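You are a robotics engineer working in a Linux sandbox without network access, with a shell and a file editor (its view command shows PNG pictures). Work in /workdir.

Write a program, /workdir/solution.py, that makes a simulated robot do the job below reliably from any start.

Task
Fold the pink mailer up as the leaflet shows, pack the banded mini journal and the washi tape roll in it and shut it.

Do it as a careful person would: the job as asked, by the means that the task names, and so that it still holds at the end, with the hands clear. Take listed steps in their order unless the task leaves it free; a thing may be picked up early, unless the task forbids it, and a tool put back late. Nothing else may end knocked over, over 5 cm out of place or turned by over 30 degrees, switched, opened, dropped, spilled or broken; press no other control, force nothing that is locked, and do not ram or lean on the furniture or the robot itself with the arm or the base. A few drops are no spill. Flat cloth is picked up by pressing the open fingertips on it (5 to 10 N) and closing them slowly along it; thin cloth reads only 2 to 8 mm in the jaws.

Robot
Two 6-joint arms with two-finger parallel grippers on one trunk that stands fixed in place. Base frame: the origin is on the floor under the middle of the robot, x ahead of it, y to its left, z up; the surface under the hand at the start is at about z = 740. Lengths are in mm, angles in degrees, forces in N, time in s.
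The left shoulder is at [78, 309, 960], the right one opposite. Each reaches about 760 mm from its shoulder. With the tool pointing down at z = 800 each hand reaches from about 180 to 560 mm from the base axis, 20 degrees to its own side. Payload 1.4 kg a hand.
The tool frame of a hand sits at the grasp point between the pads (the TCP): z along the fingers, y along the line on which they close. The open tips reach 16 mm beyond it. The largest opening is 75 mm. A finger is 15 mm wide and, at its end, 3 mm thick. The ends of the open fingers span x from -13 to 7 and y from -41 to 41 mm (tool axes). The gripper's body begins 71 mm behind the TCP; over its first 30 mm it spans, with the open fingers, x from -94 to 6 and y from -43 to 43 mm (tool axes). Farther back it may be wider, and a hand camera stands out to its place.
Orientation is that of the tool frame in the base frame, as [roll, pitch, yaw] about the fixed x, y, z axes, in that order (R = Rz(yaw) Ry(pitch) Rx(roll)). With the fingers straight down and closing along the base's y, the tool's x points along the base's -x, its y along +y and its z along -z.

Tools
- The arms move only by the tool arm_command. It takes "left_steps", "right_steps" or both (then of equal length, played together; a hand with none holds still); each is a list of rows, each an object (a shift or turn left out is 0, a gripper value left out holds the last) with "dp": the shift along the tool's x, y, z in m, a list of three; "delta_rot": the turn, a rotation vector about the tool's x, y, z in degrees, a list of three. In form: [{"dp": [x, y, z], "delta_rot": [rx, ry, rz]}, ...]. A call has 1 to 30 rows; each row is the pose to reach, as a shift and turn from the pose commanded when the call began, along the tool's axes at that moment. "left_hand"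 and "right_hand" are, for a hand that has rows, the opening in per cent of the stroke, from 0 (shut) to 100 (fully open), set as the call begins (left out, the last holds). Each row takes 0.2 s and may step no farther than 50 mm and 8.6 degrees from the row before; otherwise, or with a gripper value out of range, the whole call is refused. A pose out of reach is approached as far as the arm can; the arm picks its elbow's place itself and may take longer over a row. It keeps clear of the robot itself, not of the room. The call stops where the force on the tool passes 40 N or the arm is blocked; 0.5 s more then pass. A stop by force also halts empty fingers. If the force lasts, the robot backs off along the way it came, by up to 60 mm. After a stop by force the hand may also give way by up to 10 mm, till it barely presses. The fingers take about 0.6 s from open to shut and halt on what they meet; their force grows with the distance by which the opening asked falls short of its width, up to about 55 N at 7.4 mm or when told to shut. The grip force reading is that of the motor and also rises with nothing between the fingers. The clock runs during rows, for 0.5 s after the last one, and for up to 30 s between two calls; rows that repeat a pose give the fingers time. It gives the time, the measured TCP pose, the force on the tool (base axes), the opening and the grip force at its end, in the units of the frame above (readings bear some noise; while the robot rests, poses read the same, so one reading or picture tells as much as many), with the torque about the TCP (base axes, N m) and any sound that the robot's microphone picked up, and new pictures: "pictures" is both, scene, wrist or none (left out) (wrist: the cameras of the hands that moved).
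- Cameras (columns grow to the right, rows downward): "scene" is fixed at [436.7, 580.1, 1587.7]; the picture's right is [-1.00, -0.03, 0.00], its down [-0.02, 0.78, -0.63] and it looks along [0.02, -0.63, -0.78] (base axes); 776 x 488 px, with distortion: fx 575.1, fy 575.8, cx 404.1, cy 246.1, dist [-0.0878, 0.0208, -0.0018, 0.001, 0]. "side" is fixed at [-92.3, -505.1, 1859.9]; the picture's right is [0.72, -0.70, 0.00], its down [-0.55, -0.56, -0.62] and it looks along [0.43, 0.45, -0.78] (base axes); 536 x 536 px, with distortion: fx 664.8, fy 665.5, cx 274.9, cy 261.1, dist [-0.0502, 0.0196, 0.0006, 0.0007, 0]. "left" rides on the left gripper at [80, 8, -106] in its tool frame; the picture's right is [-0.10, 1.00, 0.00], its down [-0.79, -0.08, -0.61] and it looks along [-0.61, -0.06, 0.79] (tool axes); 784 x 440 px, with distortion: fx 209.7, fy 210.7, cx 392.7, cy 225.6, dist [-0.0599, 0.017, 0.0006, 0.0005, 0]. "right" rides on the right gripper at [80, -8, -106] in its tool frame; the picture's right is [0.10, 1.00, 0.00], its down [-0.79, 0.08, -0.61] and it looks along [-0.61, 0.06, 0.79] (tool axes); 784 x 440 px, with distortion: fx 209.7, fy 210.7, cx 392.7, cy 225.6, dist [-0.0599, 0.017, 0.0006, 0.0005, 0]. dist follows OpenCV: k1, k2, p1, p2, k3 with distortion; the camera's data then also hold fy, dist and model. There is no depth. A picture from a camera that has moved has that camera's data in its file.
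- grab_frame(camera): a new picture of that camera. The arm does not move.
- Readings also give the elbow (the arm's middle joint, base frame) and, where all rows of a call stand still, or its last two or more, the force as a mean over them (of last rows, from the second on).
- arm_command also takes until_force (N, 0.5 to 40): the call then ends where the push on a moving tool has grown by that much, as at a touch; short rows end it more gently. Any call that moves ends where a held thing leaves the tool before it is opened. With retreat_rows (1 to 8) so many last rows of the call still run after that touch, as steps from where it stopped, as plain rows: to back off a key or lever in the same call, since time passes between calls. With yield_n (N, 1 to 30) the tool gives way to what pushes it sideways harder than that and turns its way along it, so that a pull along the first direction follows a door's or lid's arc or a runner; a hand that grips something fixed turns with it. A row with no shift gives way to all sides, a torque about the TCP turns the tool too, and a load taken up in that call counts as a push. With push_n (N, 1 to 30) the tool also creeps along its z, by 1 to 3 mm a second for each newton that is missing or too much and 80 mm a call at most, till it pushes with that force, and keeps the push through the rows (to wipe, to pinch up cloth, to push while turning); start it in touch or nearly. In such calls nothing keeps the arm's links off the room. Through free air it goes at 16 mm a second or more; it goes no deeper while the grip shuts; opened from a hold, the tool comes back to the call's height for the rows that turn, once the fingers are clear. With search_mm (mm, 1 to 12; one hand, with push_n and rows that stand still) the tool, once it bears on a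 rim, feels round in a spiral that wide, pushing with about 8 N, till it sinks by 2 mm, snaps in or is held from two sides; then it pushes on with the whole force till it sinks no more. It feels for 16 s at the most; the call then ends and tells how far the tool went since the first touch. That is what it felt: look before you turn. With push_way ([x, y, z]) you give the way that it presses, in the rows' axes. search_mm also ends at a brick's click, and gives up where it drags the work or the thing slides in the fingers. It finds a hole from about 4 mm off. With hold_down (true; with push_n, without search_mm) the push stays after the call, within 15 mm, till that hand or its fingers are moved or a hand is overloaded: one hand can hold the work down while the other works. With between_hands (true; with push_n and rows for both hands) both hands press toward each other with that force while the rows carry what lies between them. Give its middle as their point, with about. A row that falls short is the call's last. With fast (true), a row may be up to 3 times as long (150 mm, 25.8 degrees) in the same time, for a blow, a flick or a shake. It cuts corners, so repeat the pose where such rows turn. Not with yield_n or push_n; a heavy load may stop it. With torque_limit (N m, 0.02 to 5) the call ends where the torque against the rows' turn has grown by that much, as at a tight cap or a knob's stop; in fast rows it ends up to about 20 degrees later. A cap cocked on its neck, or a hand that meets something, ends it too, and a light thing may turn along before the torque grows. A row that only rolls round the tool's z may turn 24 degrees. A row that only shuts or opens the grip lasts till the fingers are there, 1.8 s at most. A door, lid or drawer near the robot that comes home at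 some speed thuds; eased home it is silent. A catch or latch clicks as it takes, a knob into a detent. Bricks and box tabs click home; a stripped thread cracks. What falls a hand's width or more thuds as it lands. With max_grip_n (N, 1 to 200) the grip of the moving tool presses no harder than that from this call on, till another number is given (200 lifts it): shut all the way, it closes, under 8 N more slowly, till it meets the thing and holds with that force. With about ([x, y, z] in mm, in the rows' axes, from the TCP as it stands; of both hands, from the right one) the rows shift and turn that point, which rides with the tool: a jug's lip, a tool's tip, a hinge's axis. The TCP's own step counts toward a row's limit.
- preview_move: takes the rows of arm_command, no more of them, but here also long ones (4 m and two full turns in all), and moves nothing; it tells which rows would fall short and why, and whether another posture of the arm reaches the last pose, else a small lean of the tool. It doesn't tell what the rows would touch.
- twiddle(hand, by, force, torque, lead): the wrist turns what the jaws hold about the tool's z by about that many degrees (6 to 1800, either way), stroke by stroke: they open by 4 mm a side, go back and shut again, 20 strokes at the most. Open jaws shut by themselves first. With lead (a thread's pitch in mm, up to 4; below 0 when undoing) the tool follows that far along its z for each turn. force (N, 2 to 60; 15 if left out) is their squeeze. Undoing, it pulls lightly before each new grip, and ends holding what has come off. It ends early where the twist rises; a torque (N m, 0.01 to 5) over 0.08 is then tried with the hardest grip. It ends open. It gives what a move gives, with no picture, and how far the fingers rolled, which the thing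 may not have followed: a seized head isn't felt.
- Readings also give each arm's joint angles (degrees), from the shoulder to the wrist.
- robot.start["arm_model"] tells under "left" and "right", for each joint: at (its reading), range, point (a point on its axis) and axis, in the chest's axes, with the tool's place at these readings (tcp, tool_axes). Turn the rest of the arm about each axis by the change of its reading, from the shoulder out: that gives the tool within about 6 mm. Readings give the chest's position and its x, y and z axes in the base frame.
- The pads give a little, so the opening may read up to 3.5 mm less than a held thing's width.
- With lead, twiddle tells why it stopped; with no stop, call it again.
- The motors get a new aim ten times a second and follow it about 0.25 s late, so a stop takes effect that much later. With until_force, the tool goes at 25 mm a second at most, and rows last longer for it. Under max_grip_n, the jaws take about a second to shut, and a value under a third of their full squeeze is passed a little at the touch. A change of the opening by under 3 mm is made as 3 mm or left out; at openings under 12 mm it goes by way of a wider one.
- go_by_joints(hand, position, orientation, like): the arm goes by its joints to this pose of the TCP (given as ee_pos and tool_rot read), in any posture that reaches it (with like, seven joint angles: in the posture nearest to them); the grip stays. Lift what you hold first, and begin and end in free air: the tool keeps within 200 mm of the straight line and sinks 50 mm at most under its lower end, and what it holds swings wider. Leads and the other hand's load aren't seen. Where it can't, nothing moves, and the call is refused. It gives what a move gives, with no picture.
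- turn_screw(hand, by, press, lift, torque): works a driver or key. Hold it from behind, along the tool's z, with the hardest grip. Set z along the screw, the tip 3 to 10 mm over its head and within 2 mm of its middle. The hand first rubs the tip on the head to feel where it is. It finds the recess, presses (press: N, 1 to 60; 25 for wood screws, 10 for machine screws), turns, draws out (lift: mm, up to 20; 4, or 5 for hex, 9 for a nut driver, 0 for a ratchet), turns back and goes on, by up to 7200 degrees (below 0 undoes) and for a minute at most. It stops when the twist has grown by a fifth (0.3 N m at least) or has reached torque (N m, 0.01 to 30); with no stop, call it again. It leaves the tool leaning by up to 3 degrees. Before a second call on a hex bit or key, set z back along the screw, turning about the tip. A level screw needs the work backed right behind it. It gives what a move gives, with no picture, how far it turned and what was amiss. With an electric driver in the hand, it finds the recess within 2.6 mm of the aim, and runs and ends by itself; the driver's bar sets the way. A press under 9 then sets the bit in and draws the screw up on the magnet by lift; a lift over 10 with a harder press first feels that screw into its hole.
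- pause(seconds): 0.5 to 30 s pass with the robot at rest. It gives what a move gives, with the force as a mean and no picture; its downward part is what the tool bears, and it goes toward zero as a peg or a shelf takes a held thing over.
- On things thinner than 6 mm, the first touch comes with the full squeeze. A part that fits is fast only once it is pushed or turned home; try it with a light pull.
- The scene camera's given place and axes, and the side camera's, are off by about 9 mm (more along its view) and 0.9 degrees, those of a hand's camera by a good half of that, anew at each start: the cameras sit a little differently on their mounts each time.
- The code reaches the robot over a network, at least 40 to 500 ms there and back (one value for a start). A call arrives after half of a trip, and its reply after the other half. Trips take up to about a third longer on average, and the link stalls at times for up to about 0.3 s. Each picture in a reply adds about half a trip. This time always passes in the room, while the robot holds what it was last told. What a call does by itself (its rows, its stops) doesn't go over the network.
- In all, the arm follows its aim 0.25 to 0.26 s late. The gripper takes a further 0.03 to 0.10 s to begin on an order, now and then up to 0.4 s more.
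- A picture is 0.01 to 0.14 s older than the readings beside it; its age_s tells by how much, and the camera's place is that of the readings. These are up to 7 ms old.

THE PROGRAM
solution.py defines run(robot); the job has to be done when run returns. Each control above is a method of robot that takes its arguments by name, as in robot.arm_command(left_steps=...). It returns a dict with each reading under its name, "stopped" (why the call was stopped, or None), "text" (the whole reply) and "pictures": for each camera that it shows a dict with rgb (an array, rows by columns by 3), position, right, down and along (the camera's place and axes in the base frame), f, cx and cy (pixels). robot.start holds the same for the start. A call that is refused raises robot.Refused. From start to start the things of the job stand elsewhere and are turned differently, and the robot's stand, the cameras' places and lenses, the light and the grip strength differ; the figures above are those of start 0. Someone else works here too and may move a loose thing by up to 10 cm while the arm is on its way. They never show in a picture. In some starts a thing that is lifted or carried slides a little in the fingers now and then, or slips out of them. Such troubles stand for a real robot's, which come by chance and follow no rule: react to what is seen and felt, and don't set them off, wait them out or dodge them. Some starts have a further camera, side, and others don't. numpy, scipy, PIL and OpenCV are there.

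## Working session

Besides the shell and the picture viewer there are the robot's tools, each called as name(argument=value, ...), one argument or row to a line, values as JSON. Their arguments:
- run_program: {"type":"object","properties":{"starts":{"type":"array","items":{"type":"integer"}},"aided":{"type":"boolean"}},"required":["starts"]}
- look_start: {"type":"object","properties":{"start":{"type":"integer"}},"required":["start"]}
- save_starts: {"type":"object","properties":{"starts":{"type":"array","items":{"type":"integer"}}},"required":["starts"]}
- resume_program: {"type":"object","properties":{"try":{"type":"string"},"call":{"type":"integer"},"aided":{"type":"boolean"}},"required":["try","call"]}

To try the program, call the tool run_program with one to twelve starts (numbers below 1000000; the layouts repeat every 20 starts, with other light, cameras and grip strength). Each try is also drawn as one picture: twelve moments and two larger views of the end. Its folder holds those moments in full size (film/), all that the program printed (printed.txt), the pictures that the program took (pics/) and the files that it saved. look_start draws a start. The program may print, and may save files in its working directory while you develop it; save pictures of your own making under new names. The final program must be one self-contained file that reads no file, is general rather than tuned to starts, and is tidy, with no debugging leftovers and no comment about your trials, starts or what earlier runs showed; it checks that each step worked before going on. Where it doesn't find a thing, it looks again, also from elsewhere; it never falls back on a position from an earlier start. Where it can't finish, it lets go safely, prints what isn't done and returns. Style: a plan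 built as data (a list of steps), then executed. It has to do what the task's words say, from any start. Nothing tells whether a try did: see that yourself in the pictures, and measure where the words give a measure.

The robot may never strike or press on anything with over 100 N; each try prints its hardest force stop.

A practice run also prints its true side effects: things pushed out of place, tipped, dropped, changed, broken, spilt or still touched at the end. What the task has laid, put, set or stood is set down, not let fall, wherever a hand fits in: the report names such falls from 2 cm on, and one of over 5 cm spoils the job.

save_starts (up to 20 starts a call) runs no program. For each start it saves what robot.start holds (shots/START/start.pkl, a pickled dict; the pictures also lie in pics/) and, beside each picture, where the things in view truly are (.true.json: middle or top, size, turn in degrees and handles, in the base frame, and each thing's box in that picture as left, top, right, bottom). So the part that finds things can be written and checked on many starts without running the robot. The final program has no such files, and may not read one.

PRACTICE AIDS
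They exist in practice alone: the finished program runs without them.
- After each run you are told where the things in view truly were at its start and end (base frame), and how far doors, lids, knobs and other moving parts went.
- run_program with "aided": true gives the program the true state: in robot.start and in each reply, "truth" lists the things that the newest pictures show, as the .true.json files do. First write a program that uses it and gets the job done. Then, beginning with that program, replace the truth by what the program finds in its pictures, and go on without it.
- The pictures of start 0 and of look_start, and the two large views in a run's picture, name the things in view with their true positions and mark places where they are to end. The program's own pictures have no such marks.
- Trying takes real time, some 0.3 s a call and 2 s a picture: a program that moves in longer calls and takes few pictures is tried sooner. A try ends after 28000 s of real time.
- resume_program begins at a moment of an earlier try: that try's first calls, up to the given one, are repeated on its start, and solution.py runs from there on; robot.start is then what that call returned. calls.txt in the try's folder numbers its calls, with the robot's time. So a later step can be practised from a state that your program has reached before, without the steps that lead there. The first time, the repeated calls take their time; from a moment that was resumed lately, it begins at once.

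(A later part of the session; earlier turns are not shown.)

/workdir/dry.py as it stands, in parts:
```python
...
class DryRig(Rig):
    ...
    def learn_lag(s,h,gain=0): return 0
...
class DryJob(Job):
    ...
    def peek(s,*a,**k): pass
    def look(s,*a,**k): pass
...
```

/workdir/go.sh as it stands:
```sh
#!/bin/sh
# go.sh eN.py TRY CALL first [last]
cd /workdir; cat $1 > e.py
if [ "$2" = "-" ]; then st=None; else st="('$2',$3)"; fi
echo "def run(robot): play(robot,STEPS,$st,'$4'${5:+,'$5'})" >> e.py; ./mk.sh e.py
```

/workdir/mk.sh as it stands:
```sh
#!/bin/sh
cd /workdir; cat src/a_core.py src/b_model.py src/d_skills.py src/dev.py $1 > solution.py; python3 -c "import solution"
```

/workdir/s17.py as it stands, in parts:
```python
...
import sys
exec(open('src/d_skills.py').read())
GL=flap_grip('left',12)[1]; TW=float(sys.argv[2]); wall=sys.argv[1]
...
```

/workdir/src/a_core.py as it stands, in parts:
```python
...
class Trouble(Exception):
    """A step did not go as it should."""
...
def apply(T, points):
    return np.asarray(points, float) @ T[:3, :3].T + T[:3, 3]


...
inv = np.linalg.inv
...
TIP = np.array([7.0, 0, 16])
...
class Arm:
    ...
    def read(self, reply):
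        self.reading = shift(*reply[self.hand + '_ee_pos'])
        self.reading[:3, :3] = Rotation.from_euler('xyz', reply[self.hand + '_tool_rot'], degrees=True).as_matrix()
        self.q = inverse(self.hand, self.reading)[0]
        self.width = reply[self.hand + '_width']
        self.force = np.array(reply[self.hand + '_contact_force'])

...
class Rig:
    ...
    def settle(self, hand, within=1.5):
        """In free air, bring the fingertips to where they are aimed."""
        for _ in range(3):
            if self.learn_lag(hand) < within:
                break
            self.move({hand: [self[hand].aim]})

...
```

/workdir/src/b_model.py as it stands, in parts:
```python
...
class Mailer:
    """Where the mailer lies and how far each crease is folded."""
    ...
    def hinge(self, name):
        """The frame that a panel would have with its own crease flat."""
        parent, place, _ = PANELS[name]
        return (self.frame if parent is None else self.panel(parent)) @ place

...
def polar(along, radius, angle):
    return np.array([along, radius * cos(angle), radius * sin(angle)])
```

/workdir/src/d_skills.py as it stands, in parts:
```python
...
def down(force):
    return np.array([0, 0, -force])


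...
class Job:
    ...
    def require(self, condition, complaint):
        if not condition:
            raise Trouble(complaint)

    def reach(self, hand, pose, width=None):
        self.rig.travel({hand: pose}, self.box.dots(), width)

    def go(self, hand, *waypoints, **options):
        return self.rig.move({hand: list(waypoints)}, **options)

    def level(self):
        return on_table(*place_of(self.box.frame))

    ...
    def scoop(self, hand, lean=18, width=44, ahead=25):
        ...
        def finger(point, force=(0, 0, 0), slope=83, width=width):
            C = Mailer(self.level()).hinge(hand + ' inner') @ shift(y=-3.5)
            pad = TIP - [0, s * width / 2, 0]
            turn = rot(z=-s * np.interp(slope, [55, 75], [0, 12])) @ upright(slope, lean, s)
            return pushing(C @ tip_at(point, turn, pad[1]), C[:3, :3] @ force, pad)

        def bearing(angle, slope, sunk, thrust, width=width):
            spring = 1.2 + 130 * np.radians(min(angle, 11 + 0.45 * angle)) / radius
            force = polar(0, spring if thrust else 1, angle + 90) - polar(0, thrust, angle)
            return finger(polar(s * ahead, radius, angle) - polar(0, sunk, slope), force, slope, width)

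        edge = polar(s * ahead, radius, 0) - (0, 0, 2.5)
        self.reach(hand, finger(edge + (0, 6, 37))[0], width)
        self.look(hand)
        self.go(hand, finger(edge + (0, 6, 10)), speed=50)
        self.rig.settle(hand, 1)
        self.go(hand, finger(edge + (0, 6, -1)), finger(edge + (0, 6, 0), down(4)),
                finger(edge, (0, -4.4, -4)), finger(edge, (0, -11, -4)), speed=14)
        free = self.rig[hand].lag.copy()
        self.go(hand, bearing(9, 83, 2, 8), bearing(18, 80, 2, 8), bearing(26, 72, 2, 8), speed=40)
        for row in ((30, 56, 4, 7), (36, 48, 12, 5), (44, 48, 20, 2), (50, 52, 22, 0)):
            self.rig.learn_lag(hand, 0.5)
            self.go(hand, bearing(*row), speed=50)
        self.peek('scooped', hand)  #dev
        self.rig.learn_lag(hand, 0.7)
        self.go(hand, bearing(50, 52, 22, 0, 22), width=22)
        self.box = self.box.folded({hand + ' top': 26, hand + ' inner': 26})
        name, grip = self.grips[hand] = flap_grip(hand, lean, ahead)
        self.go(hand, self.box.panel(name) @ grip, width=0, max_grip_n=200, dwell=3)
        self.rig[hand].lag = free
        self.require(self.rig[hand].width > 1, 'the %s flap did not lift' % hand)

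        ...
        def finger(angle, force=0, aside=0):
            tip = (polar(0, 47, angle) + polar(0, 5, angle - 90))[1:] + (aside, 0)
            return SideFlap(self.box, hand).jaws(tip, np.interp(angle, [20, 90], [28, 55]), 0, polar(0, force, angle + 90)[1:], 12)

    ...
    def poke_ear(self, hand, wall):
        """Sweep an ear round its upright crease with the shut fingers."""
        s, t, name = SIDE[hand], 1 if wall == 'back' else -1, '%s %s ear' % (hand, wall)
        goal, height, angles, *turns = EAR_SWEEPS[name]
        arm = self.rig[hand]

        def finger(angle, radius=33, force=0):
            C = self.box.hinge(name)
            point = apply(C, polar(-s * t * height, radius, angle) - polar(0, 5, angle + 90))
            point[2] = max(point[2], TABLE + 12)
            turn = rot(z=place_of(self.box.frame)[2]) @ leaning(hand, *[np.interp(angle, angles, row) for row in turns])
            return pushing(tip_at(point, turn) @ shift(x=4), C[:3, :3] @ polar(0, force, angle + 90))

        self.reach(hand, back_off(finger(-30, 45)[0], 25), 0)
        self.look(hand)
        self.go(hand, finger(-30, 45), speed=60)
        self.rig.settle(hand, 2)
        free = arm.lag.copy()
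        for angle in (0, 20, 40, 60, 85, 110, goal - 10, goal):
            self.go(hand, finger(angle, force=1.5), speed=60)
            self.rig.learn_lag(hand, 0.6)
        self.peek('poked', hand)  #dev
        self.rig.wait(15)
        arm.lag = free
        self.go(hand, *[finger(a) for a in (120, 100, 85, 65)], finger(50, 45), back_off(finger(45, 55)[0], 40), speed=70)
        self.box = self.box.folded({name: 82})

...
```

View /workdir/runs/098_start0/film.png

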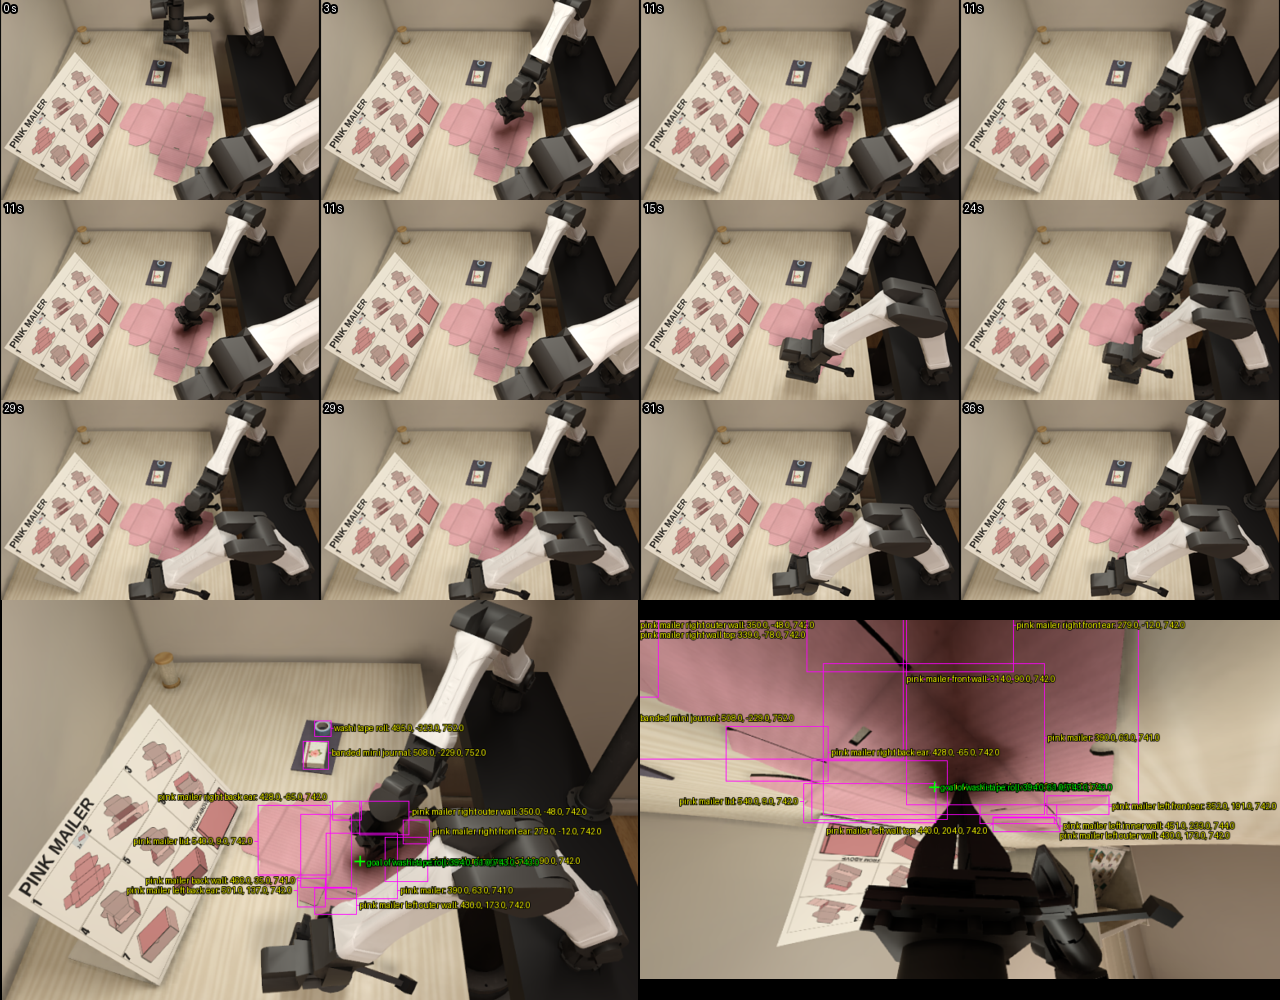

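```bash
cd /workdir && grep -H "scoop\|hold " runs/0[5-9]*/printed.txt | cut -c1-150 | tail -70
```

```text
runs/051_start0/printed.txt:71 hold | err [-1.6 -1.2 -2.4] F [-0.7 -1.  12.6] w 0.0
runs/051_start0/printed.txt:97 hold lt~6 | err [ 0.2 -2.2 -1.5] F [-1.7  2.  13.2] w 0.0
runs/052_start0/printed.txt:124 hold | err [ 1.8 -2.8 -2.8] F [ 2.  -1.6 12.1] w 0.0
runs/053_start0/printed.txt:71 hold | err [-0.6 -2.  -1.8] F [-0.8 -1.2 15.1] w 0.0
runs/053_start0/printed.txt:114 hold | err [ 3.2 -2.1 -2.6] F [ 1.6  0.3 13.7] w 0.0
runs/056_start0/printed.txt:66 hold front=76 | err [ 1.7 -4.6 -3.2] F [ 1.1 -0.4 13.9] w 0.0
runs/056_start0/printed.txt:109 hold rt~4 | err [ 1.9 -6.2 -3.1] F [-3.4  3.1 15.3] w 0.0
runs/059_start0/printed.txt:88 hold front=78 | err [-1.2 -2.1 -2.6] F [ 1.3 -0.1 14.9] w 0.0
runs/060_start0/printed.txt:66 hold front=78 | err [-1.8 -1.  -2.5] F [ 0.9 -0.7 17.7] w 0.0
runs/060_start0/printed.txt:116 hold moved [-2  1 -1  0  0  0] | err [ 0.5 -1.6 -2.5] F [-1.4 -0.2 14.2] w 0.0
runs/061_start0/printed.txt:66 hold front=78 | err [ 0.8 -3.4 -3.1] F [-2.5 -0.1 18.8] w 0.0
runs/062_start0/printed.txt:67 hold front=77 | err [ 0.3 -3.2 -2.6] F [-3.1 -1.4 18.4] w 0.0
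runs/062_start0/printed.txt:111 scooped rt=6 ri=6 | err [ 26.1   2.6 -18.9] F [ 7.8 -0.1  0.4] w 44.7
runs/062_start0/printed.txt:MARK 115 scoop
runs/063_start0/printed.txt:109 scoop ro=3 rt=6 ri=6 | err [-2.9  1.6 -6.4] F [ 6.1 -1.5 -1.4] w 44.9
runs/063_start0/printed.txt:111 scoop ro=9 rt=12 ri=12 | err [-11.5  -0.8   4.6] F [0.7 1.6 0.3] w 44.4
runs/063_start0/printed.txt:113 scoop ro=10 rt=12 ri=11 | err [-3.9 -1.7  5.1] F [2.1 0.4 0.8] w 44.4
runs/063_start0/printed.txt:115 scoop ro=8 rt=10 ri=10 | err [ 8.3 -1.7 -2.9] F [ 5.5 -2.2  1. ] w 44.4
runs/063_start0/printed.txt:117 scooped ro=8 rt=10 ri=9 | err [13.4 -1.9 -8.6] F [ 4.8 -0.4 -1.4] w 44.4
runs/063_start0/printed.txt:MARK 121 scoop
runs/064_start0/printed.txt:112 scoop rt=9 ri=9 | err [-4.1  2.2 -3.5] F [ 6.5  1.5 -1.5] w 44.9
runs/064_start0/printed.txt:114 scoop ro=8 rt=12 ri=12 | err [-10.5  -0.6   3.4] F [1.  0.9 1.1] w 44.4
runs/064_start0/printed.txt:116 scoop ro=9 rt=12 ri=11 | err [-3.  -1.3  4.7] F [2.5 0.6 3.5] w 44.4
runs/064_start0/printed.txt:118 scoop ro=6 rt=11 ri=11 | err [ 8.8 -1.5 -4.4] F [ 6.3 -2.3  2.6] w 44.4
runs/064_start0/printed.txt:120 scooped ro=6 rt=11 ri=10 | err [ 14.2  -1.3 -10.2] F [ 5.9 -0.8 -1.3] w 44.4
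runs/064_start0/printed.txt:MARK 124 scoop
runs/076_start0/printed.txt:66 hold front=77 | err [1.5 0.5 0.2] F [-1.2  1.5 16. ] w 0.0
runs/076_start0/printed.txt:108 scoop rt=10 ri=10 | err [ 2.8 -1.2 -5.4] F [3.  2.9 0.3] w 44.9
runs/076_start0/printed.txt:110 scoop ro=9 rt=13 ri=12 | err [-10.6  -3.3   1. ] F [ 2.3 -0.1 -2.4] w 44.4
runs/076_start0/printed.txt:112 scoop ro=11 rt=13 ri=12 | err [-4.4 -2.6  5.2] F [ 3.4 -1.7  3.5] w 44.4
runs/076_start0/printed.txt:114 scoop ro=7 rt=13 ri=12 | err [ 7.  -3.1 -3.1] F [ 5.7 -2.4 -0. ] w 44.4
runs/076_start0/printed.txt:116 scooped ro=7 rt=12 ri=12 | err [13.1 -3.  -8.5] F [ 4.3 -3.2  0.6] w 44.4
runs/076_start0/printed.txt:MARK 120 scoop
runs/077_start0/printed.txt:108 scoop rt=9 ri=8 | err [ 3.4 -1.  -5.6] F [ 4.4  1.9 -2.1] w 44.9
runs/077_start0/printed.txt:110 scoop ro=5 rt=14 ri=13 | err [-6.5 -2.7 -1.8] F [ 2.9  0.8 -0.3] w 44.7
runs/077_start0/printed.txt:112 scoop ro=10 rt=12 ri=12 | err [-1.5 -2.6  3.2] F [ 2.3 -0.4  1.4] w 44.4
runs/077_start0/printed.txt:114 scoop ro=8 rt=12 ri=12 | err [ 8.  -3.1 -3.9] F [ 3.9 -0.9  2.4] w 44.4
runs/077_start0/printed.txt:116 scooped ro=6 rt=12 ri=12 | err [13.9 -2.5 -9.2] F [ 4.7 -2.2  1.2] w 44.4
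runs/077_start0/printed.txt:MARK 120 scoop
runs/098_start0/printed.txt:21 scooped lt=10 li=14 | err [-22.9   1.5  -6.6] F [-9.7 -1.7  1.6] w 44.7
runs/098_start0/printed.txt:  File "solution.py", line 1028, in s_scoop1
runs/098_start0/printed.txt:    def s_scoop1(j): j.scoop('left'); j.break_top('left'); j.unpin('right'); j.park('right')
runs/098_start0/printed.txt:  File "solution.py", line 691, in scoop
```

```bash
cd /workdir && python3 - <<'E'
import re
s=open('src/d_skills.py').read()
s=s.replace("""        free = self.rig[hand].lag.copy()
        self.go(hand, bearing(9, 83, 2, 8), bearing(18, 80, 2, 8), bearing(26, 72, 2, 8), speed=40)
        for row in ((30, 56, 4, 7), (36, 48, 12, 5), (44, 48, 20, 2), (50, 52, 22, 0)):
""","""        free = self.rig[hand].lag.copy()
        self.peek('edge', hand, cam='scene ' + hand)  #dev
        self.go(hand, bearing(9, 83, 2, 8), bearing(18, 80, 2, 8), bearing(26, 72, 2, 8), speed=40)
        for row in ((30, 56, 4, 7), (36, 48, 12, 5), (44, 48, 20, 2), (50, 52, 22, 0)):
            self.peek('scoop', hand, cam='scene ' + hand)  #dev
""").replace("self.peek('scooped', hand)  #dev","self.peek('scooped', hand, cam='scene ' + hand)  #dev")
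open('src/d_skills.py','w').write(s)
E
./go.sh plan.py 098_start0 8 scoop1 scoop1
```

```text
(no output)
```

resume_program(
  try="098_start0",
  call=8,
  aided=true,
)

```text
start 0: the program crashed; ended at 41 s after 26 calls; force stops 0; side effects: mailer is still touched; picture: runs/099_start0/film.png
truly, at the start (base frame, mm): pink mailer middle [390.0, 70.0, 741.0], turned -108.0 degrees; banded mini journal middle [508.0, -229.0, 752.0], turned -5.0 degrees; pink mailer inside top [394.0, 69.0, 743.0], turned -108.0 degrees; washi tape roll middle [495.0, -323.0, 752.0], turned 171.0 degrees; order board middle [503.0, -269.0, 742.0], turned -9.0 degrees; pink mailer right inner wall middle [333.0, -102.0, 741.0], turned to -0.0 degrees (shut 90.0, open 0.0); pink mailer right wall top middle [343.0, -72.0, 741.0], turned to -0.0 degrees (shut 90.0, open 0.0); pink mailer right back ear middle [431.0, -57.0, 741.0], turned to 0.0 degrees (shut 90.0, open 0.0); pink mailer right outer wall middle [353.0, -42.0, 741.0], turned to -0.0 degrees (shut 90.0, open 0.0); pink mailer right lid wing middle [511.0, -73.0, 741.0], turned to 0.0 degrees (shut 90.0, open 0.0); pink mailer right front ear middle [281.0, -7.0, 741.0], turned to -0.0 degrees (shut 90.0, open 0.0); pink mailer left front ear middle [349.0, 197.0, 741.0], turned to -0.0 degrees (shut 90.0, open 0.0); pink mailer back wall middle [467.0, 45.0, 741.0], turned to -0.0 degrees (shut 90.0, open 0.0); pink mailer left inner wall middle [447.0, 242.0, 741.0], turned to -0.0 degrees (shut 90.0, open 0.0); pink mailer lid middle [542.0, 20.0, 741.0], turned to -0.0 degrees (shut 90.0, open 0.0); pink mailer left wall top middle [437.0, 212.0, 741.0], turned to -0.0 degrees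 (shut 90.0, open 0.0)
truly, at the end (base frame, mm): pink mailer middle [390.0, 64.0, 741.0], turned -110.0 degrees; banded mini journal middle [508.0, -229.0, 752.0], turned -5.0 degrees; pink mailer inside top [394.0, 63.0, 743.0], turned -110.0 degrees; washi tape roll middle [495.0, -323.0, 752.0], turned 171.0 degrees; pink mailer left inner wall middle [451.0, 235.0, 744.0], turned to 5.2 degrees (shut 90.0, open 0.0); pink mailer left wall top middle [440.0, 205.0, 742.0], turned to -1.0 degrees (shut 90.0, open 0.0); pink mailer front wall middle [314.0, 91.0, 742.0], turned to 0.4 degrees (shut 90.0, open 0.0); pink mailer left outer wall middle [429.0, 175.0, 742.0], turned to 0.2 degrees (shut 90.0, open 0.0); pink mailer left front ear middle [351.0, 192.0, 742.0], turned to 0.0 degrees (shut 90.0, open 0.0); pink mailer back wall middle [466.0, 37.0, 742.0], turned to 0.0 degrees (shut 90.0, open 0.0); pink mailer right outer wall middle [351.0, -46.0, 742.0], turned to 0.4 degrees (shut 90.0, open 0.0); pink mailer right front ear middle [280.0, -11.0, 742.0], turned to 0.0 degrees (shut 90.0, open 0.0); pink mailer left back ear middle [500.0, 139.0, 742.0], turned to 0.2 degrees (shut 90.0, open 0.0); pink mailer right back ear middle [429.0, -63.0, 742.0], turned to 0.1 degrees (shut 90.0, open 0.0); pink mailer right wall top middle [340.0, -77.0, 742.0], turned to -0.0 degrees (shut 90.0, open 0.0); pink mailer right inner wall middle [329.0, -107.0, 742.0], turned to -0.0 degrees (shut 90.0, open 0.0)
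truly, parts that move: pink mailer right inner wall turns from 90 (shut) to 0 (open) degrees: -0 at the start, -0 to -0 on the way, -0 at the end; pink mailer right wall top turns from 90 (shut) to 0 (open) degrees: -0 at the start, -0 to -0 on the way, -0 at the end; pink mailer right back ear turns from 90 (shut) to 0 (open) degrees: 0 at the start, 0 to 0.1 on the way, 0.1 at the end; pink mailer right outer wall turns from 90 (shut) to 0 (open) degrees: -0 at the start, -0 to 0.4 on the way, 0.4 at the end; pink mailer right lid wing turns from 90 (shut) to 0 (open) degrees: 0 at the start, 0 to 0 on the way, 0 at the end; pink mailer right front ear turns from 90 (shut) to 0 (open) degrees: -0 at the start, -0 to -0 on the way, 0 at the end; pink mailer left front ear turns from 90 (shut) to 0 (open) degrees: -0 at the start, -0 to -0 on the way, 0 at the end; pink mailer back wall turns from 90 (shut) to 0 (open) degrees: -0 at the start, -0 to -0 on the way, 0 at the end
10 look 
17 edge | err [2.8 1.  1.7] F [-9.8 -1.2  4.4] w 44.9
20 scoop lt=12 li=13 | err [ 1.1  0.2 -0.3] F [-8.  -0.2  2.1] w 44.7
23 scoop lt=15 li=16 | err [0.6 0.3 2.4] F [-7.2  0.6  4.6] w 44.4
26 scoop lt=13 li=16 | err [-8.9 -0.   0.6] F [-5.5 -3.3  2.8] w 44.4
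29 scoop lt=10 li=16 | err [-18.6   0.8  -2.3] F [-9.6 -2.4  1.1] w 44.4
32 scooped lt=10 li=15 | err [-22.3   1.8  -5.5] F [-10.9  -1.2   2.4] w 44.7
Traceback (most recent call last):
  File "solution.py", line 1074, in run
    def run(robot): play(robot,STEPS,('098_start0',8),'scoop1','scoop1')
                    ~~~~^^^^^^^^^^^^^^^^^^^^^^^^^^^^^^^^^^^^^^^^^^^^^^^^
  File "solution.py", line 1028, in play
    f(j); j.look(); j.mark(n); j.show()
    ~^^^
  File "solution.py", line 1030, in s_scoop1
    def s_scoop1(j): j.scoop('left'); j.break_top('left'); j.unpin('right'); j.park('right')
                     ~~~~~~~^^^^^^^^
  File "solution.py", line 693, in scoop
    self.require(self.rig[hand].width > 1, 'the %s flap did not lift' % hand)
    ~~~~~~~~~~~~^^^^^^^^^^^^^^^^^^^^^^^^^^^^^^^^^^^^^^^^^^^^^^^^^^^^^^^^^^^^^
  File "solution.py", line 567, in require
    raise Trouble(complaint)
<run_path>.Trouble: the left flap did not lift
```

```bash
cd /workdir && ls runs/099_start0/pics/*left.png; cat mont.py; cd runs/099_start0/pics; python3 /workdir/mont.py /workdir/v/m.png 3 520 $(for f in *left.png; do echo $f@250,170,520,380; done)
```

```text
runs/099_start0/pics/020_left.png
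runs/099_start0/pics/023_left.png
runs/099_start0/pics/026_left.png
runs/099_start0/pics/029_left.png
runs/099_start0/pics/032_left.png
runs/099_start0/pics/035_left.png
import sys,cv2,numpy as np,glob
out=sys.argv[1]; cols=int(sys.argv[2]); W=int(sys.argv[3]); fs=sys.argv[4:]
ims=[]
for f in fs:
    crop=None
    if '@' in f: f,c=f.split('@'); crop=list(map(int,c.split(',')))
    im=cv2.imread(f)
    if crop: im=im[crop[1]:crop[3],crop[0]:crop[2]]
    im=cv2.resize(im,(W,int(im.shape[0]*W/im.shape[1])),interpolation=cv2.INTER_AREA if W<im.shape[1] else cv2.INTER_CUBIC)
    cv2.putText(im,f.split('/')[-1][:-4],(4,14),0,0.5,(0,255,255),1); ims.append(im)
rows=[]
for i in range(0,len(ims),cols):
    g=ims[i:i+cols]; H=max(x.shape[0] for x in g)
    r=np.hstack([np.pad(x,((0,H-x.shape[0]),(0,0),(0,0))) for x in g]); rows.append(np.pad(r,((0,0),(0,cols*W-r.shape[1]),(0,0))))
cv2.imwrite(out,np.vstack(rows))
```

View /workdir/v/m.png

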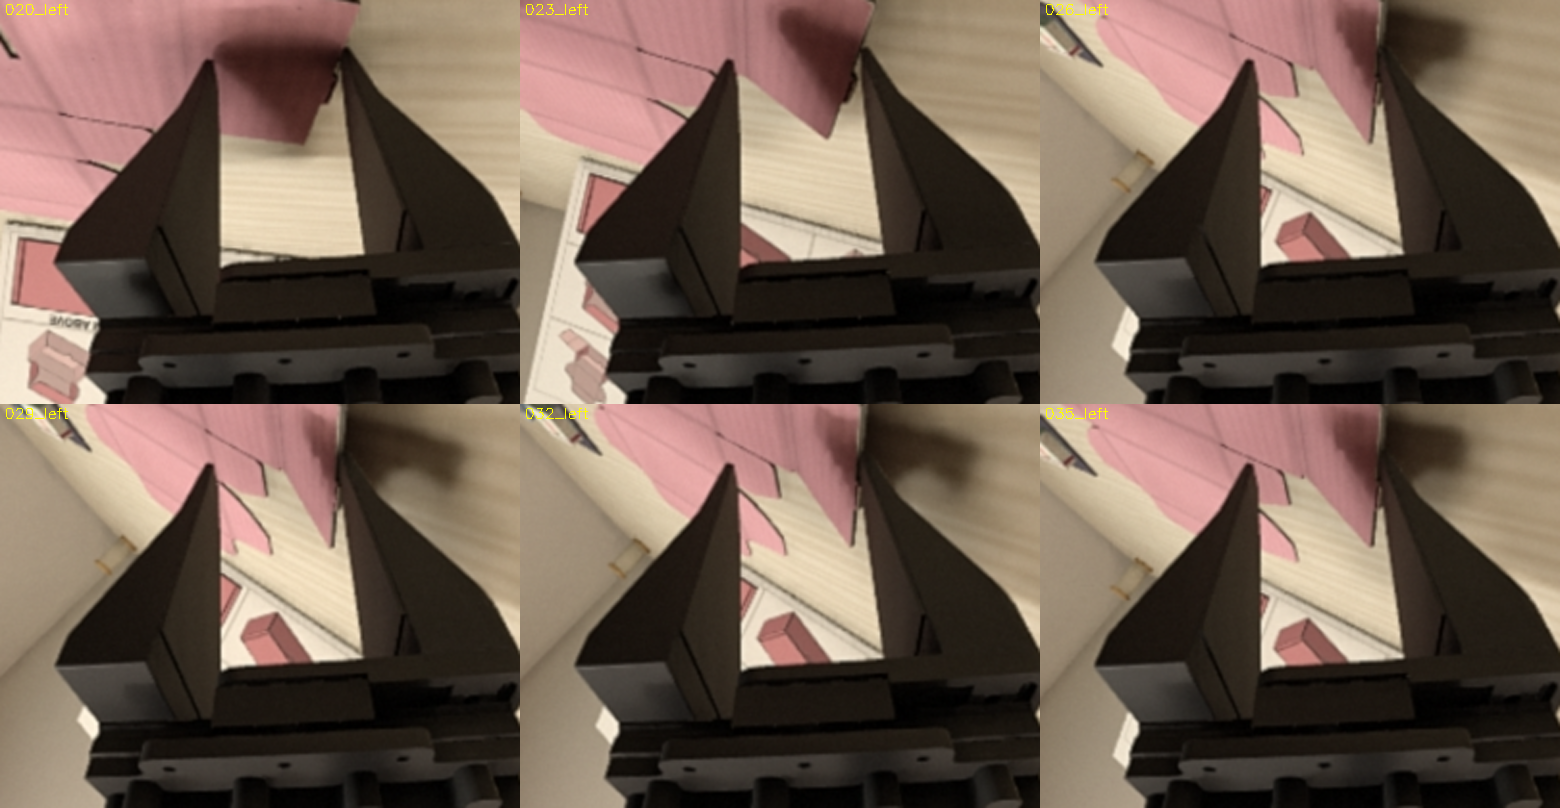

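```bash
cd /workdir
python3 - <<'E'
s=open('src/d_skills.py').read()
a=s.index("        edge = polar(s * ahead, radius, 0)"); b=s.index("        self.rig.learn_lag(hand, 0.7)\n        self.go(hand, bearing(50, 52, 22, 0, 22)")
s=s[:a]+'''        def under():
            pad = apply(inv(Mailer(self.level()).hinge(hand + ' inner')) @ arm.pose, TIP - [0, s * width / 2, 0])
            return np.hypot(pad[1] + 3.5, pad[2]) < radius - 7

        edge, arm = polar(s * ahead, radius, 0) - (0, 0, 2.5), self.rig[hand]
        self.reach(hand, finger(edge + (0, 6, 37))[0], width)
        self.look(hand)
        for attempt in range(4):
            self.go(hand, finger(edge + (0, 6, 10)), speed=50)
            self.rig.settle(hand, 1)
            self.peek('set', all=[hand + ' outer', hand + ' top', hand + ' inner'])  #dev
            free = arm.lag.copy()
            self.go(hand, finger(edge + (0, 6, -1)), finger(edge + (0, 6, 0), down(4)),
                    finger(edge, (0, -4.4, -4)), finger(edge, (0, -8 if attempt else -11, -4)), speed=14)
            self.go(hand, bearing(9, 83, 2, 8), bearing(18, 80, 2, 8), bearing(26, 72 if attempt else 80, 2, 8), speed=40)
            self.peek('scoop', hand)  #dev
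            if attempt:
                for row in ((30, 56, 4, 7), (36, 48, 12, 4)):
                    self.rig.learn_lag(hand, 0.5)
                    self.go(hand, bearing(*row), speed=50)
                    self.peek('scoop', hand)  #dev
                if under():
                    break
            arm.lag = free
            self.go(hand, finger(edge + (0, 10, 24)), speed=50)
        else:
            raise Trouble('the %s flap did not lift' % hand)
        for row in ((44, 48, 20, 2), (50, 52, 22, 0)):
            self.rig.learn_lag(hand, 0.5)
            self.go(hand, bearing(*row), speed=50)
            self.peek('scooped', hand)  #dev
'''+s[b:]
s=s.replace("""        self.rig[hand].lag = free
        self.require(self.rig[hand].width > 1, 'the %s flap did not lift' % hand)""","""        arm.lag = free
        self.peek('bitten', hand)  #dev
        self.require(arm.width > 1, 'the %s hand missed the flap' % hand)""")
open('src/d_skills.py','w').write(s)
E
./go.sh plan.py 098_start0 8 scoop1 click
```

```text
(no output)
```

resume_program(
  try="098_start0",
  call=8,
  aided=true,
)

```text
start 0: the program ran to its end; ended at 472 s after 217 calls; force stops 0; side effects: mailer lid is still touched; mailer left dust is still touched; picture: runs/100_start0/film.png
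truly, at the start (base frame, mm): pink mailer middle [390.0, 70.0, 741.0], turned -108.0 degrees; banded mini journal middle [508.0, -229.0, 752.0], turned -5.0 degrees; pink mailer inside top [394.0, 69.0, 743.0], turned -108.0 degrees; washi tape roll middle [495.0, -323.0, 752.0], turned 171.0 degrees; order board middle [503.0, -269.0, 742.0], turned -9.0 degrees; pink mailer right inner wall middle [333.0, -102.0, 741.0], turned to -0.0 degrees (shut 90.0, open 0.0); pink mailer right wall top middle [343.0, -72.0, 741.0], turned to -0.0 degrees (shut 90.0, open 0.0); pink mailer right back ear middle [431.0, -57.0, 741.0], turned to 0.0 degrees (shut 90.0, open 0.0); pink mailer right outer wall middle [353.0, -42.0, 741.0], turned to -0.0 degrees (shut 90.0, open 0.0); pink mailer right lid wing middle [511.0, -73.0, 741.0], turned to 0.0 degrees (shut 90.0, open 0.0); pink mailer right front ear middle [281.0, -7.0, 741.0], turned to -0.0 degrees (shut 90.0, open 0.0); pink mailer left front ear middle [349.0, 197.0, 741.0], turned to -0.0 degrees (shut 90.0, open 0.0); pink mailer back wall middle [467.0, 45.0, 741.0], turned to -0.0 degrees (shut 90.0, open 0.0); pink mailer left inner wall middle [447.0, 242.0, 741.0], turned to -0.0 degrees (shut 90.0, open 0.0); pink mailer lid middle [542.0, 20.0, 741.0], turned to -0.0 degrees (shut 90.0, open 0.0); pink mailer left wall top middle [437.0, 212.0, 741.0], turned to -0.0 degrees (shut 90.0, open 0.0)
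truly, at the end (base frame, mm): pink mailer middle [377.0, 201.0, 742.0], turned -89.0 degrees; banded mini journal middle [508.0, -229.0, 752.0], turned -5.0 degrees; pink mailer inside top [381.0, 201.0, 743.0], turned -89.0 degrees; washi tape roll middle [495.0, -323.0, 752.0], turned 171.0 degrees; pink mailer left lid wing middle [421.0, 300.0, 849.0], turned to -0.1 degrees (shut 90.0, open 0.0); pink mailer right wall top middle [379.0, 116.0, 800.0], turned to 82.2 degrees (shut 90.0, open 0.0); pink mailer right front ear middle [349.0, 116.0, 770.0], turned to 89.4 degrees (shut 90.0, open 0.0); pink mailer lid middle [424.0, 202.0, 849.0], turned to 8.7 degrees (shut 90.0, open 0.0); pink mailer tuck flap middle [414.0, 202.0, 924.0], turned to -0.0 degrees (shut 90.0, open 0.0); pink mailer right inner wall middle [379.0, 120.0, 772.0], turned to 97.0 degrees (shut 90.0, open 0.0); pink mailer right outer wall middle [379.0, 113.0, 771.0], turned to 89.5 degrees (shut 90.0, open 0.0); pink mailer right lid wing middle [426.0, 104.0, 849.0], turned to -1.3 degrees (shut 90.0, open 0.0); pink mailer right back ear middle [409.0, 117.0, 770.0], turned to 89.4 degrees (shut 90.0, open 0.0); pink mailer front wall middle [325.0, 200.0, 770.0], turned to 88.4 degrees (shut 90.0, open 0.0); pink mailer left back ear middle [430.0, 310.0, 769.0], turned to -8.3 degrees (shut 90.0, open 0.0); pink mailer back wall middle [429.0, 203.0, 771.0], turned to 88.7 degrees (shut 90.0, open 0.0)
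truly, parts that move: pink mailer right inner wall turns from 90 (shut) to 0 (open) degrees: -0 at the start, -0 to 110.4 on the way, 97 at the end; pink mailer right wall top turns from 90 (shut) to 0 (open) degrees: -0 at the start, -0 to 96 on the way, 82.2 at the end; pink mailer right back ear turns from 90 (shut) to 0 (open) degrees: 0 at the start, -18 to 143.8 on the way, 89.4 at the end; pink mailer right outer wall turns from 90 (shut) to 0 (open) degrees: -0 at the start, -0.2 to 90.4 on the way, 89.5 at the end; pink mailer right lid wing turns from 90 (shut) to 0 (open) degrees: 0 at the start, -2.2 to 0 on the way, -1.3 at the end; pink mailer right front ear turns from 90 (shut) to 0 (open) degrees: -0 at the start, -17.7 to 133.6 on the way, 89.4 at the end; pink mailer left front ear turns from 90 (shut) to 0 (open) degrees: -0 at the start, -19.8 to 0.2 on the way, -7.9 at the end; pink mailer back wall turns from 90 (shut) to 0 (open) degrees: -0 at the start, -0.3 to 90.1 on the way, 88.7 at the end
.1 -6.8] F [ 8.4 -0.3  0.9] w 45.2
135 set ro=0 rt=0 ri=0
138 scoop rt=10 ri=10 | err [ 2.1  1.7 -6.7] F [ 4.2  5.2 -0.8] w 45.2
140 scoop ro=9 rt=17 ri=13 | err [-11.9  -2.1   3.6] F [ 3.   4.6 -0.7] w 44.7
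142 scoop ro=13 rt=16 ri=12 | err [-8.5 -3.4  8.7] F [1.  0.7 0.6] w 44.4
144 scooped ro=9 rt=15 ri=11 | err [ 4.2 -3.6 -0.1] F [ 1.4  2.1 -1.4] w 44.4
146 scooped ro=8 rt=14 ri=10 | err [11.  -3.3 -6.7] F [ 2.5 -1.9 -1.7] w 44.4
149 bitten ro=12 rt=22 ri=18 | err [-6.9  3.4  3.7] F [-2.2 -0.1  1.5] w 2.0
153 top | err [ 2.   1.3 -9.5] F [11.7 -1.4  1.7] w 2.3
156 lifted ro=62 rt=30 ri=1 | err [-11.5   0.2   0.1] F [ 9.5 -6.5 -3.2] w 2.0
159 look ro=29 ri=5
MARK 159 scoop2
    [383 207 -88   0   0   0] front=77 back=71 lfe=-8 lbe=-8 lo=2 lt=46 li=9 rfe=80 rbe=86 ro=29 rt=44 ri=5
168 stood rfe=88 ro=85 | err [ 1.2  0.2 -1.5] F [ 1.9 -0.1 -0.9] w 0.0
170 look ro=48
MARK 170 stand
    [382 207 -88   0   0   0] front=77 back=71 lfe=-8 lbe=-8 lo=2 lt=46 li=9 rfe=80 rbe=86 ro=48 rt=45 ri=5
172 look 
179 look back=84 lid=4 lt~50 moved [ 4 -1  0  0  0  0]
182 look lt~46 moved [ 2 -1  1  0  0 -1]
MARK 182 lid
    [377 198 -89   0   0   0] front=77 back=90 lid=8 lfe=-8 lbe=-8 lt=46 li=9 rfe=79 rbe=86 rw=-2 ro=47 rt=45 ri=5
189 front front=87 rfe=83 | err [-0.7 -4.1 -2.3] F [-1.3 -1.7  1.5] w 0.0
191 look 
MARK 191 fr
    [378 199 -89   0   0   0] front=86 back=90 lid=8 lfe=-8 lbe=-8 lo=2 lt=45 li=9 rfe=82 rbe=86 rw=-2 ro=47 rt=46 ri=5
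196 up rfe=88 rbe=89 ro=85 rt=73 ri=10 | err [-0.3  0.1  2.4] F [ 2.8 -2.1  1.2] w 57.1
201 over rfe=90 rbe=90 ro=90 rt=95 ri=57 moved [-2  0  0  0  0  0] | err [-0.7  0.3  6. ] F [ 1.1 -1.1  3.2] w 25.8
204 w22 rt=93 ri=69 moved [-2  0  0  0  0  0] | err [-5.8  1.9  8. ] F [-1.   0.4  1.9] w 22.3
206 w6 rt=70 ri=110 moved [-3  1  0  0  0  0] | err [-0.6  2.8  8.3] F [ 2.4 -1.7  2.5] w 8.7
208 w11 rt=70 ri=108 moved [-3  1  0  0  0  0] | err [-1.4  2.8  8.3] F [-0.4 -1.   0.3] w 10.7
210 w8 rt=71 ri=109 moved [-3  1  0  0  0  0] | err [-1.8  2.5  7.9] F [ 0.4 -0.7  8. ] w 9.0
213 look moved [-2 -1  2 -2  0  0]
MARK 213 roll
    [377 201 -89  -2   0   0] front=85 back=90 lid=9 lfe=-8 lbe=-8 lo=2 lt=45 li=9 rfe=89 rbe=90 ro=90 rt=78 ri=101
221 !! heard: click
223 6N front=88 rt=82 ri=97 moved [ 0  0 -2  2  0  0] | err [ 1.3 -2.5 -2.2] F [-2.1  1.3  6.1] w 0.0
225 look rt=82 ri=97 moved [ 0  0 -2  2  0  0]
MARK 225 click
    [377 201 -89   0   0   0] front=88 back=89 lid=9 lfe=-8 lbe=-8 lo=2 lt=45 li=9 rfe=89 rbe=89 ro=90 rt=82 ri=97
```

```bash
cd /workdir; head -62 runs/100_start0/printed.txt | cut -c1-170; ./go.sh plan.py 100_start0 225 move stand2
```

```text
10 look 
15 set lo=0 lt=-0 li=-0
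18 scoop lt=12 li=12 | err [ 1.2  0.2 -0.3] F [-7.5 -0.   0.8] w 44.7
23 set lo=0 lt=0 li=0
26 scoop lt=11 li=11 | err [-0.3  1.3 -3.7] F [-10.2   3.5   0.4] w 44.7
28 scoop lo=16 lt=15 li=11 | err [ 28.4 -13.5   5.9] F [ 2.  -3.2  1.5] w 44.1
30 scoop lo=14 lt=12 li=8 | err [ 7.4 -5.8  1.7] F [ 1.4 -3.2  0.9] w 44.1
32 scooped lo=13 lt=12 li=8 | err [-1.6 -4.6 -0.3] F [-2.3  0.3 -0.7] w 44.1
34 scooped lo=13 lt=11 li=7 | err [-8.7 -2.6 -3.4] F [ 0.5 -4.7 -0.4] w 44.1
37 bitten lo=7 lt=21 moved [-4  0  0  0  0 -2] | err [-2.1  1.9  4.3] F [ 1.9 -2.4  1. ] w 2.0
41 top li=9 | err [-1.5  1.3 -4.4] F [-10.3  -1.    3.2] w 2.3
45 look lo=3 lt=46 li=10 moved [-2  1  1  0  0 -1]
MARK 45 scoop1
    [ 392   71 -109    0    0    0] lo=3 lt=46 li=10
47 look 
49 look 
52 in | err [ 0.7 -0.8  1.5] F [ 2.7 -1.7  3.2] w 55.1
54 bitten | err [-0.9  1.3 -0.8] F [-2.   1.3 -1.9] w 2.0
56 twisted back~140 lbe=-9 lt=41 rbe=-15 moved [ -5   5 -12   7   6  -6] | err [-1.9 -2.6 -7.3] F [-1.3  1.  -0.4] w 3.2
60 look lbe=-9 rbe=-5
MARK 60 back
    [361 221 -98  35   1   0] back=86 lbe=-9 lo=5 lt=44 li=9 rbe=-5
62 look back=77 moved [-1  2  2  1  1  0]
64 look 
70 in | err [ 2.6 -1.6  0.7] F [ 0.9 -1.6  0.7] w 55.1
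72 bitten moved [-2  1  0  0  0  0] | err [1.9 0.6 0.3] F [ 0.6 -0.4 -1. ] w 2.0
74 twisted front=140 back~68 lfe=-6 lo=-1 rfe=-17 moved [ -7  -2 -16  -7   5   5] | err [ 1.3  3.7 -8.8] F [ 0.9 -1.6 -0.6] w 3.2
78 look back~67 lfe=-8 rfe=-4 moved [-3  8  4  3  0  2]
MARK 78 front
    [383 208 -88   3   0   0] front=86 back=67 lfe=-8 lbe=-9 lo=2 lt=46 li=9 rfe=-4 rbe=-5
80 look moved [ 0  1 -4 -3  0  0]
82 look 
86 pinned front=77 | err [ 0.5  0.3 -1.4] F [-2.4  0.9 14.4] w 0.0
87 look front=77
MARK 87 hold2
    [384 208 -88   0   0   0] front=77 back=69 lfe=-8 lbe=-9 lo=2 lt=46 li=9 rfe=-4 rbe=-5
89 look 
100 poked back=72 rbe=143 | err [0.9 1.7 3.9] F [1.4 0.1 2. ] w 0.0
103 look rbe=86
MARK 103 rbe
    [384 207 -88   0   0   0] front=77 back=71 lfe=-8 lbe=-8 lo=2 lt=46 li=9 rfe=-4 rbe=86
105 look 
117 poked rfe=134 | err [ 1.1 -1.6 -2. ] F [ 4.1 -3.7  1.3] w 0.0
120 look rfe=80
MARK 120 rfe
    [383 207 -88   0   0   0] front=77 back=71 lfe=-8 lbe=-8 lo=2 lt=46 li=9 rfe=80 rbe=86
122 look 
126 set ro=0 rt=1 ri=0
129 scoop rt=9 ri=8 | err [ 2.9 -1.1 -6.8] F [ 8.4 -0.3  0.9] w 45.2
135 set ro=0 rt=0 ri=0
138 scoop rt=10 ri=10 | err [ 2.1  1.7 -6.7] F [ 4.2  5.2 -0.8] w 45.2
140 scoop ro=9 rt=17 ri=13 | err [-11.9  -2.1   3.6] F [ 3.   4.6 -0.7] w 44.7
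142 scoop ro=13 rt=16 ri=12 | err [-8.5 -3.4  8.7] F [1.  0.7 0.6] w 44.4
144 scooped ro=9 rt=15 ri=11 | err [ 4.2 -3.6 -0.1] F [ 1.4  2.1 -1.4] w 44.4
146 scooped ro=8 rt=14 ri=10 | err [11.  -3.3 -6.7] F [ 2.5 -1.9 -1.7] w 44.4
149 bitten ro=12 rt=22 ri=18 | err [-6.9  3.4  3.7] F [-2.2 -0.1  1.5] w 2.0
153 top | err [ 2.   1.3 -9.5] F [11.7 -1.4  1.7] w 2.3
156 lifted ro=62 rt=30 ri=1 | err [-11.5   0.2   0.1] F [ 9.5 -6.5 -3.2] w 2.0
159 look ro=29 ri=5
MARK 159 scoop2
    [383 207 -88   0   0   0] front=77 back=71 lfe=-8 lbe=-8 lo=2 lt=46 li=9 rfe=80 rbe=86 ro=29 rt=44 ri=5
168 stood rfe=88 ro=85 | err [ 1.2  0.2 -1.5] F [ 1.9 -0.1 -0.9] w 0.0
```

resume_program(
  try="100_start0",
  call=225,
  aided=true,
)

```text
start 0: the program ran to its end; ended at 617 s after 68 calls; force stops 0; side effects: mailer is still touched; mailer front is still touched; picture: runs/101_start0/film.png
truly, at the start (base frame, mm): pink mailer middle [390.0, 70.0, 741.0], turned -108.0 degrees; banded mini journal middle [508.0, -229.0, 752.0], turned -5.0 degrees; pink mailer inside top [394.0, 69.0, 743.0], turned -108.0 degrees; washi tape roll middle [495.0, -323.0, 752.0], turned 171.0 degrees; order board middle [503.0, -269.0, 742.0], turned -9.0 degrees; pink mailer right inner wall middle [333.0, -102.0, 741.0], turned to -0.0 degrees (shut 90.0, open 0.0); pink mailer right wall top middle [343.0, -72.0, 741.0], turned to -0.0 degrees (shut 90.0, open 0.0); pink mailer right back ear middle [431.0, -57.0, 741.0], turned to 0.0 degrees (shut 90.0, open 0.0); pink mailer right outer wall middle [353.0, -42.0, 741.0], turned to -0.0 degrees (shut 90.0, open 0.0); pink mailer right lid wing middle [511.0, -73.0, 741.0], turned to 0.0 degrees (shut 90.0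, open 0.0); pink mailer right front ear middle [281.0, -7.0, 741.0], turned to -0.0 degrees (shut 90.0, open 0.0); pink mailer left front ear middle [349.0, 197.0, 741.0], turned to -0.0 degrees (shut 90.0, open 0.0); pink mailer back wall middle [467.0, 45.0, 741.0], turned to -0.0 degrees (shut 90.0, open 0.0); pink mailer left inner wall middle [447.0, 242.0, 741.0], turned to -0.0 degrees (shut 90.0, open 0.0); pink mailer lid middle [542.0, 20.0, 741.0], turned to -0.0 degrees (shut 90.0, open 0.0); pink mailer left wall top middle [437.0, 212.0, 741.0], turned to -0.0 degrees (shut 90.0, open 0.0)
truly, at the end (base frame, mm): pink mailer middle [382.0, 122.0, 741.0], turned -98.0 degrees; banded mini journal middle [508.0, -229.0, 752.0], turned -5.0 degrees; pink mailer inside top [386.0, 121.0, 743.0], turned -98.0 degrees; washi tape roll middle [495.0, -323.0, 752.0], turned 171.0 degrees; pink mailer left wall top middle [399.0, 245.0, 790.0], turned to 48.6 degrees (shut 90.0, open 0.0); pink mailer front wall middle [330.0, 129.0, 770.0], turned to 87.1 degrees (shut 90.0, open 0.0); pink mailer right inner wall middle [371.0, 41.0, 772.0], turned to 97.0 degrees (shut 90.0, open 0.0); pink mailer left outer wall middle [397.0, 228.0, 764.0], turned to 50.2 degrees (shut 90.0, open 0.0); pink mailer right front ear middle [341.0, 41.0, 770.0], turned to 89.4 degrees (shut 90.0, open 0.0); pink mailer left inner wall middle [398.0, 236.0, 819.0], turned to 10.1 degrees (shut 90.0, open 0.0); pink mailer right outer wall middle [370.0, 34.0, 771.0], turned to 89.5 degrees (shut 90.0, open 0.0); pink mailer right wall top middle [371.0, 37.0, 800.0], turned to 82.2 degrees (shut 90.0, open 0.0); pink mailer back wall middle [434.0, 114.0, 771.0], turned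 to 89.3 degrees (shut 90.0, open 0.0); pink mailer right back ear middle [400.0, 33.0, 769.0], turned to 89.4 degrees (shut 90.0, open 0.0); pink mailer left front ear middle [364.0, 212.0, 770.0], turned to 83.8 degrees (shut 90.0, open 0.0); pink mailer left back ear middle [423.0, 203.0, 769.0], turned to 85.7 degrees (shut 90.0, open 0.0)
truly, parts that move: pink mailer right inner wall turns from 90 (shut) to 0 (open) degrees: -0 at the start, -0 to 110.4 on the way, 97 at the end; pink mailer right wall top turns from 90 (shut) to 0 (open) degrees: -0 at the start, -0 to 96 on the way, 82.2 at the end; pink mailer right back ear turns from 90 (shut) to 0 (open) degrees: 0 at the start, -18 to 143.8 on the way, 89.4 at the end; pink mailer right outer wall turns from 90 (shut) to 0 (open) degrees: -0 at the start, -0.2 to 90.4 on the way, 89.5 at the end; pink mailer right lid wing turns from 90 (shut) to 0 (open) degrees: 0 at the start, -2.2 to 0 on the way, -1.3 at the end; pink mailer right front ear turns from 90 (shut) to 0 (open) degrees: -0 at the start, -17.7 to 133.6 on the way, 89.4 at the end; pink mailer left front ear turns from 90 (shut) to 0 (open) degrees: -0 at the start, -19.8 to 141.4 on the way, 83.8 at the end; pink mailer back wall turns from 90 (shut) to 0 (open) degrees: -0 at the start, -0.3 to 90.1 on the way, 89.3 at the end
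229 look moved [-2  4 -1  0  0  0]
MARK 229 move
    [384 122 -97   0   0   0] front=88 back=89 lid=4 lfe=-8 lbe=-8 lo=2 lt=45 li=9 rfe=89 rbe=89 ro=90 rt=82 ri=97
231 look 
237 pinned | err [-2.4 -3.3  0.4] F [ 2.6 -0.7 17.7] w 0.0
238 look 
MARK 238 hold3
    [383 121 -97   0   0   0] front=87 back=89 lid=4 lfe=-8 lbe=-8 lo=2 lt=45 li=9 rfe=89 rbe=89 ro=90 rt=82 ri=97
240 look 
252 poked lbe=144 | err [-1.1  2.3  2.6] F [-1.3  2.2  1. ] w 0.0
255 look lbe=86
MARK 255 lbe
    [382 121 -97   0   0   0] front=87 back=89 lid=4 lfe=-8 lbe=86 lo=2 lt=46 li=9 rfe=89 rbe=89 ro=90 rt=82 ri=97
257 look 
268 poked lfe=141 | err [-1.  -1.  -0.9] F [ 1.5 -2.7  1.8] w 0.0
271 look 
MARK 271 lfe
    [382 122 -98   0   0   0] front=87 back=89 lid=4 lfe=84 lbe=86 lo=2 lt=46 li=9 rfe=89 rbe=89 ro=90 rt=82 ri=97
273 look 
277 in | err [ 1.1 -1.   0.1] F [-1.4  0.2  1.2] w 29.9
279 bitten | err [ 1.2 -2.  -1.4] F [-0.4 -1.7 -0.5] w 2.3
281 lifted lo=38 lt=51 | err [-1.6 -1.5 -5.7] F [-2.8  0.9 -1.7] w 2.3
284 look lo~16 lt=49
MARK 284 lift
    [382 122 -98   0   0   0] front=87 back=89 lid=4 lfe=84 lbe=86 lo=16 lt=49 li=10 rfe=89 rbe=89 ro=90 rt=82 ri=97
  route lack -2 [ 31.1 102.9  78.7 101.6] [ 27.3   1.7 110.  147.7]
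291 stood lfe=89 lbe=89 lo=88 | err [ 2.3 -1.8 -0.8] F [-1.5  0.7 -0.8] w 0.0
293 look 
MARK 293 stand2
    [382 122 -98   0   0   0] front=87 back=89 lid=4 lfe=84 lbe=86 lo=50 lt=49 li=10 rfe=89 rbe=89 ro=90 rt=82 ri=97
```

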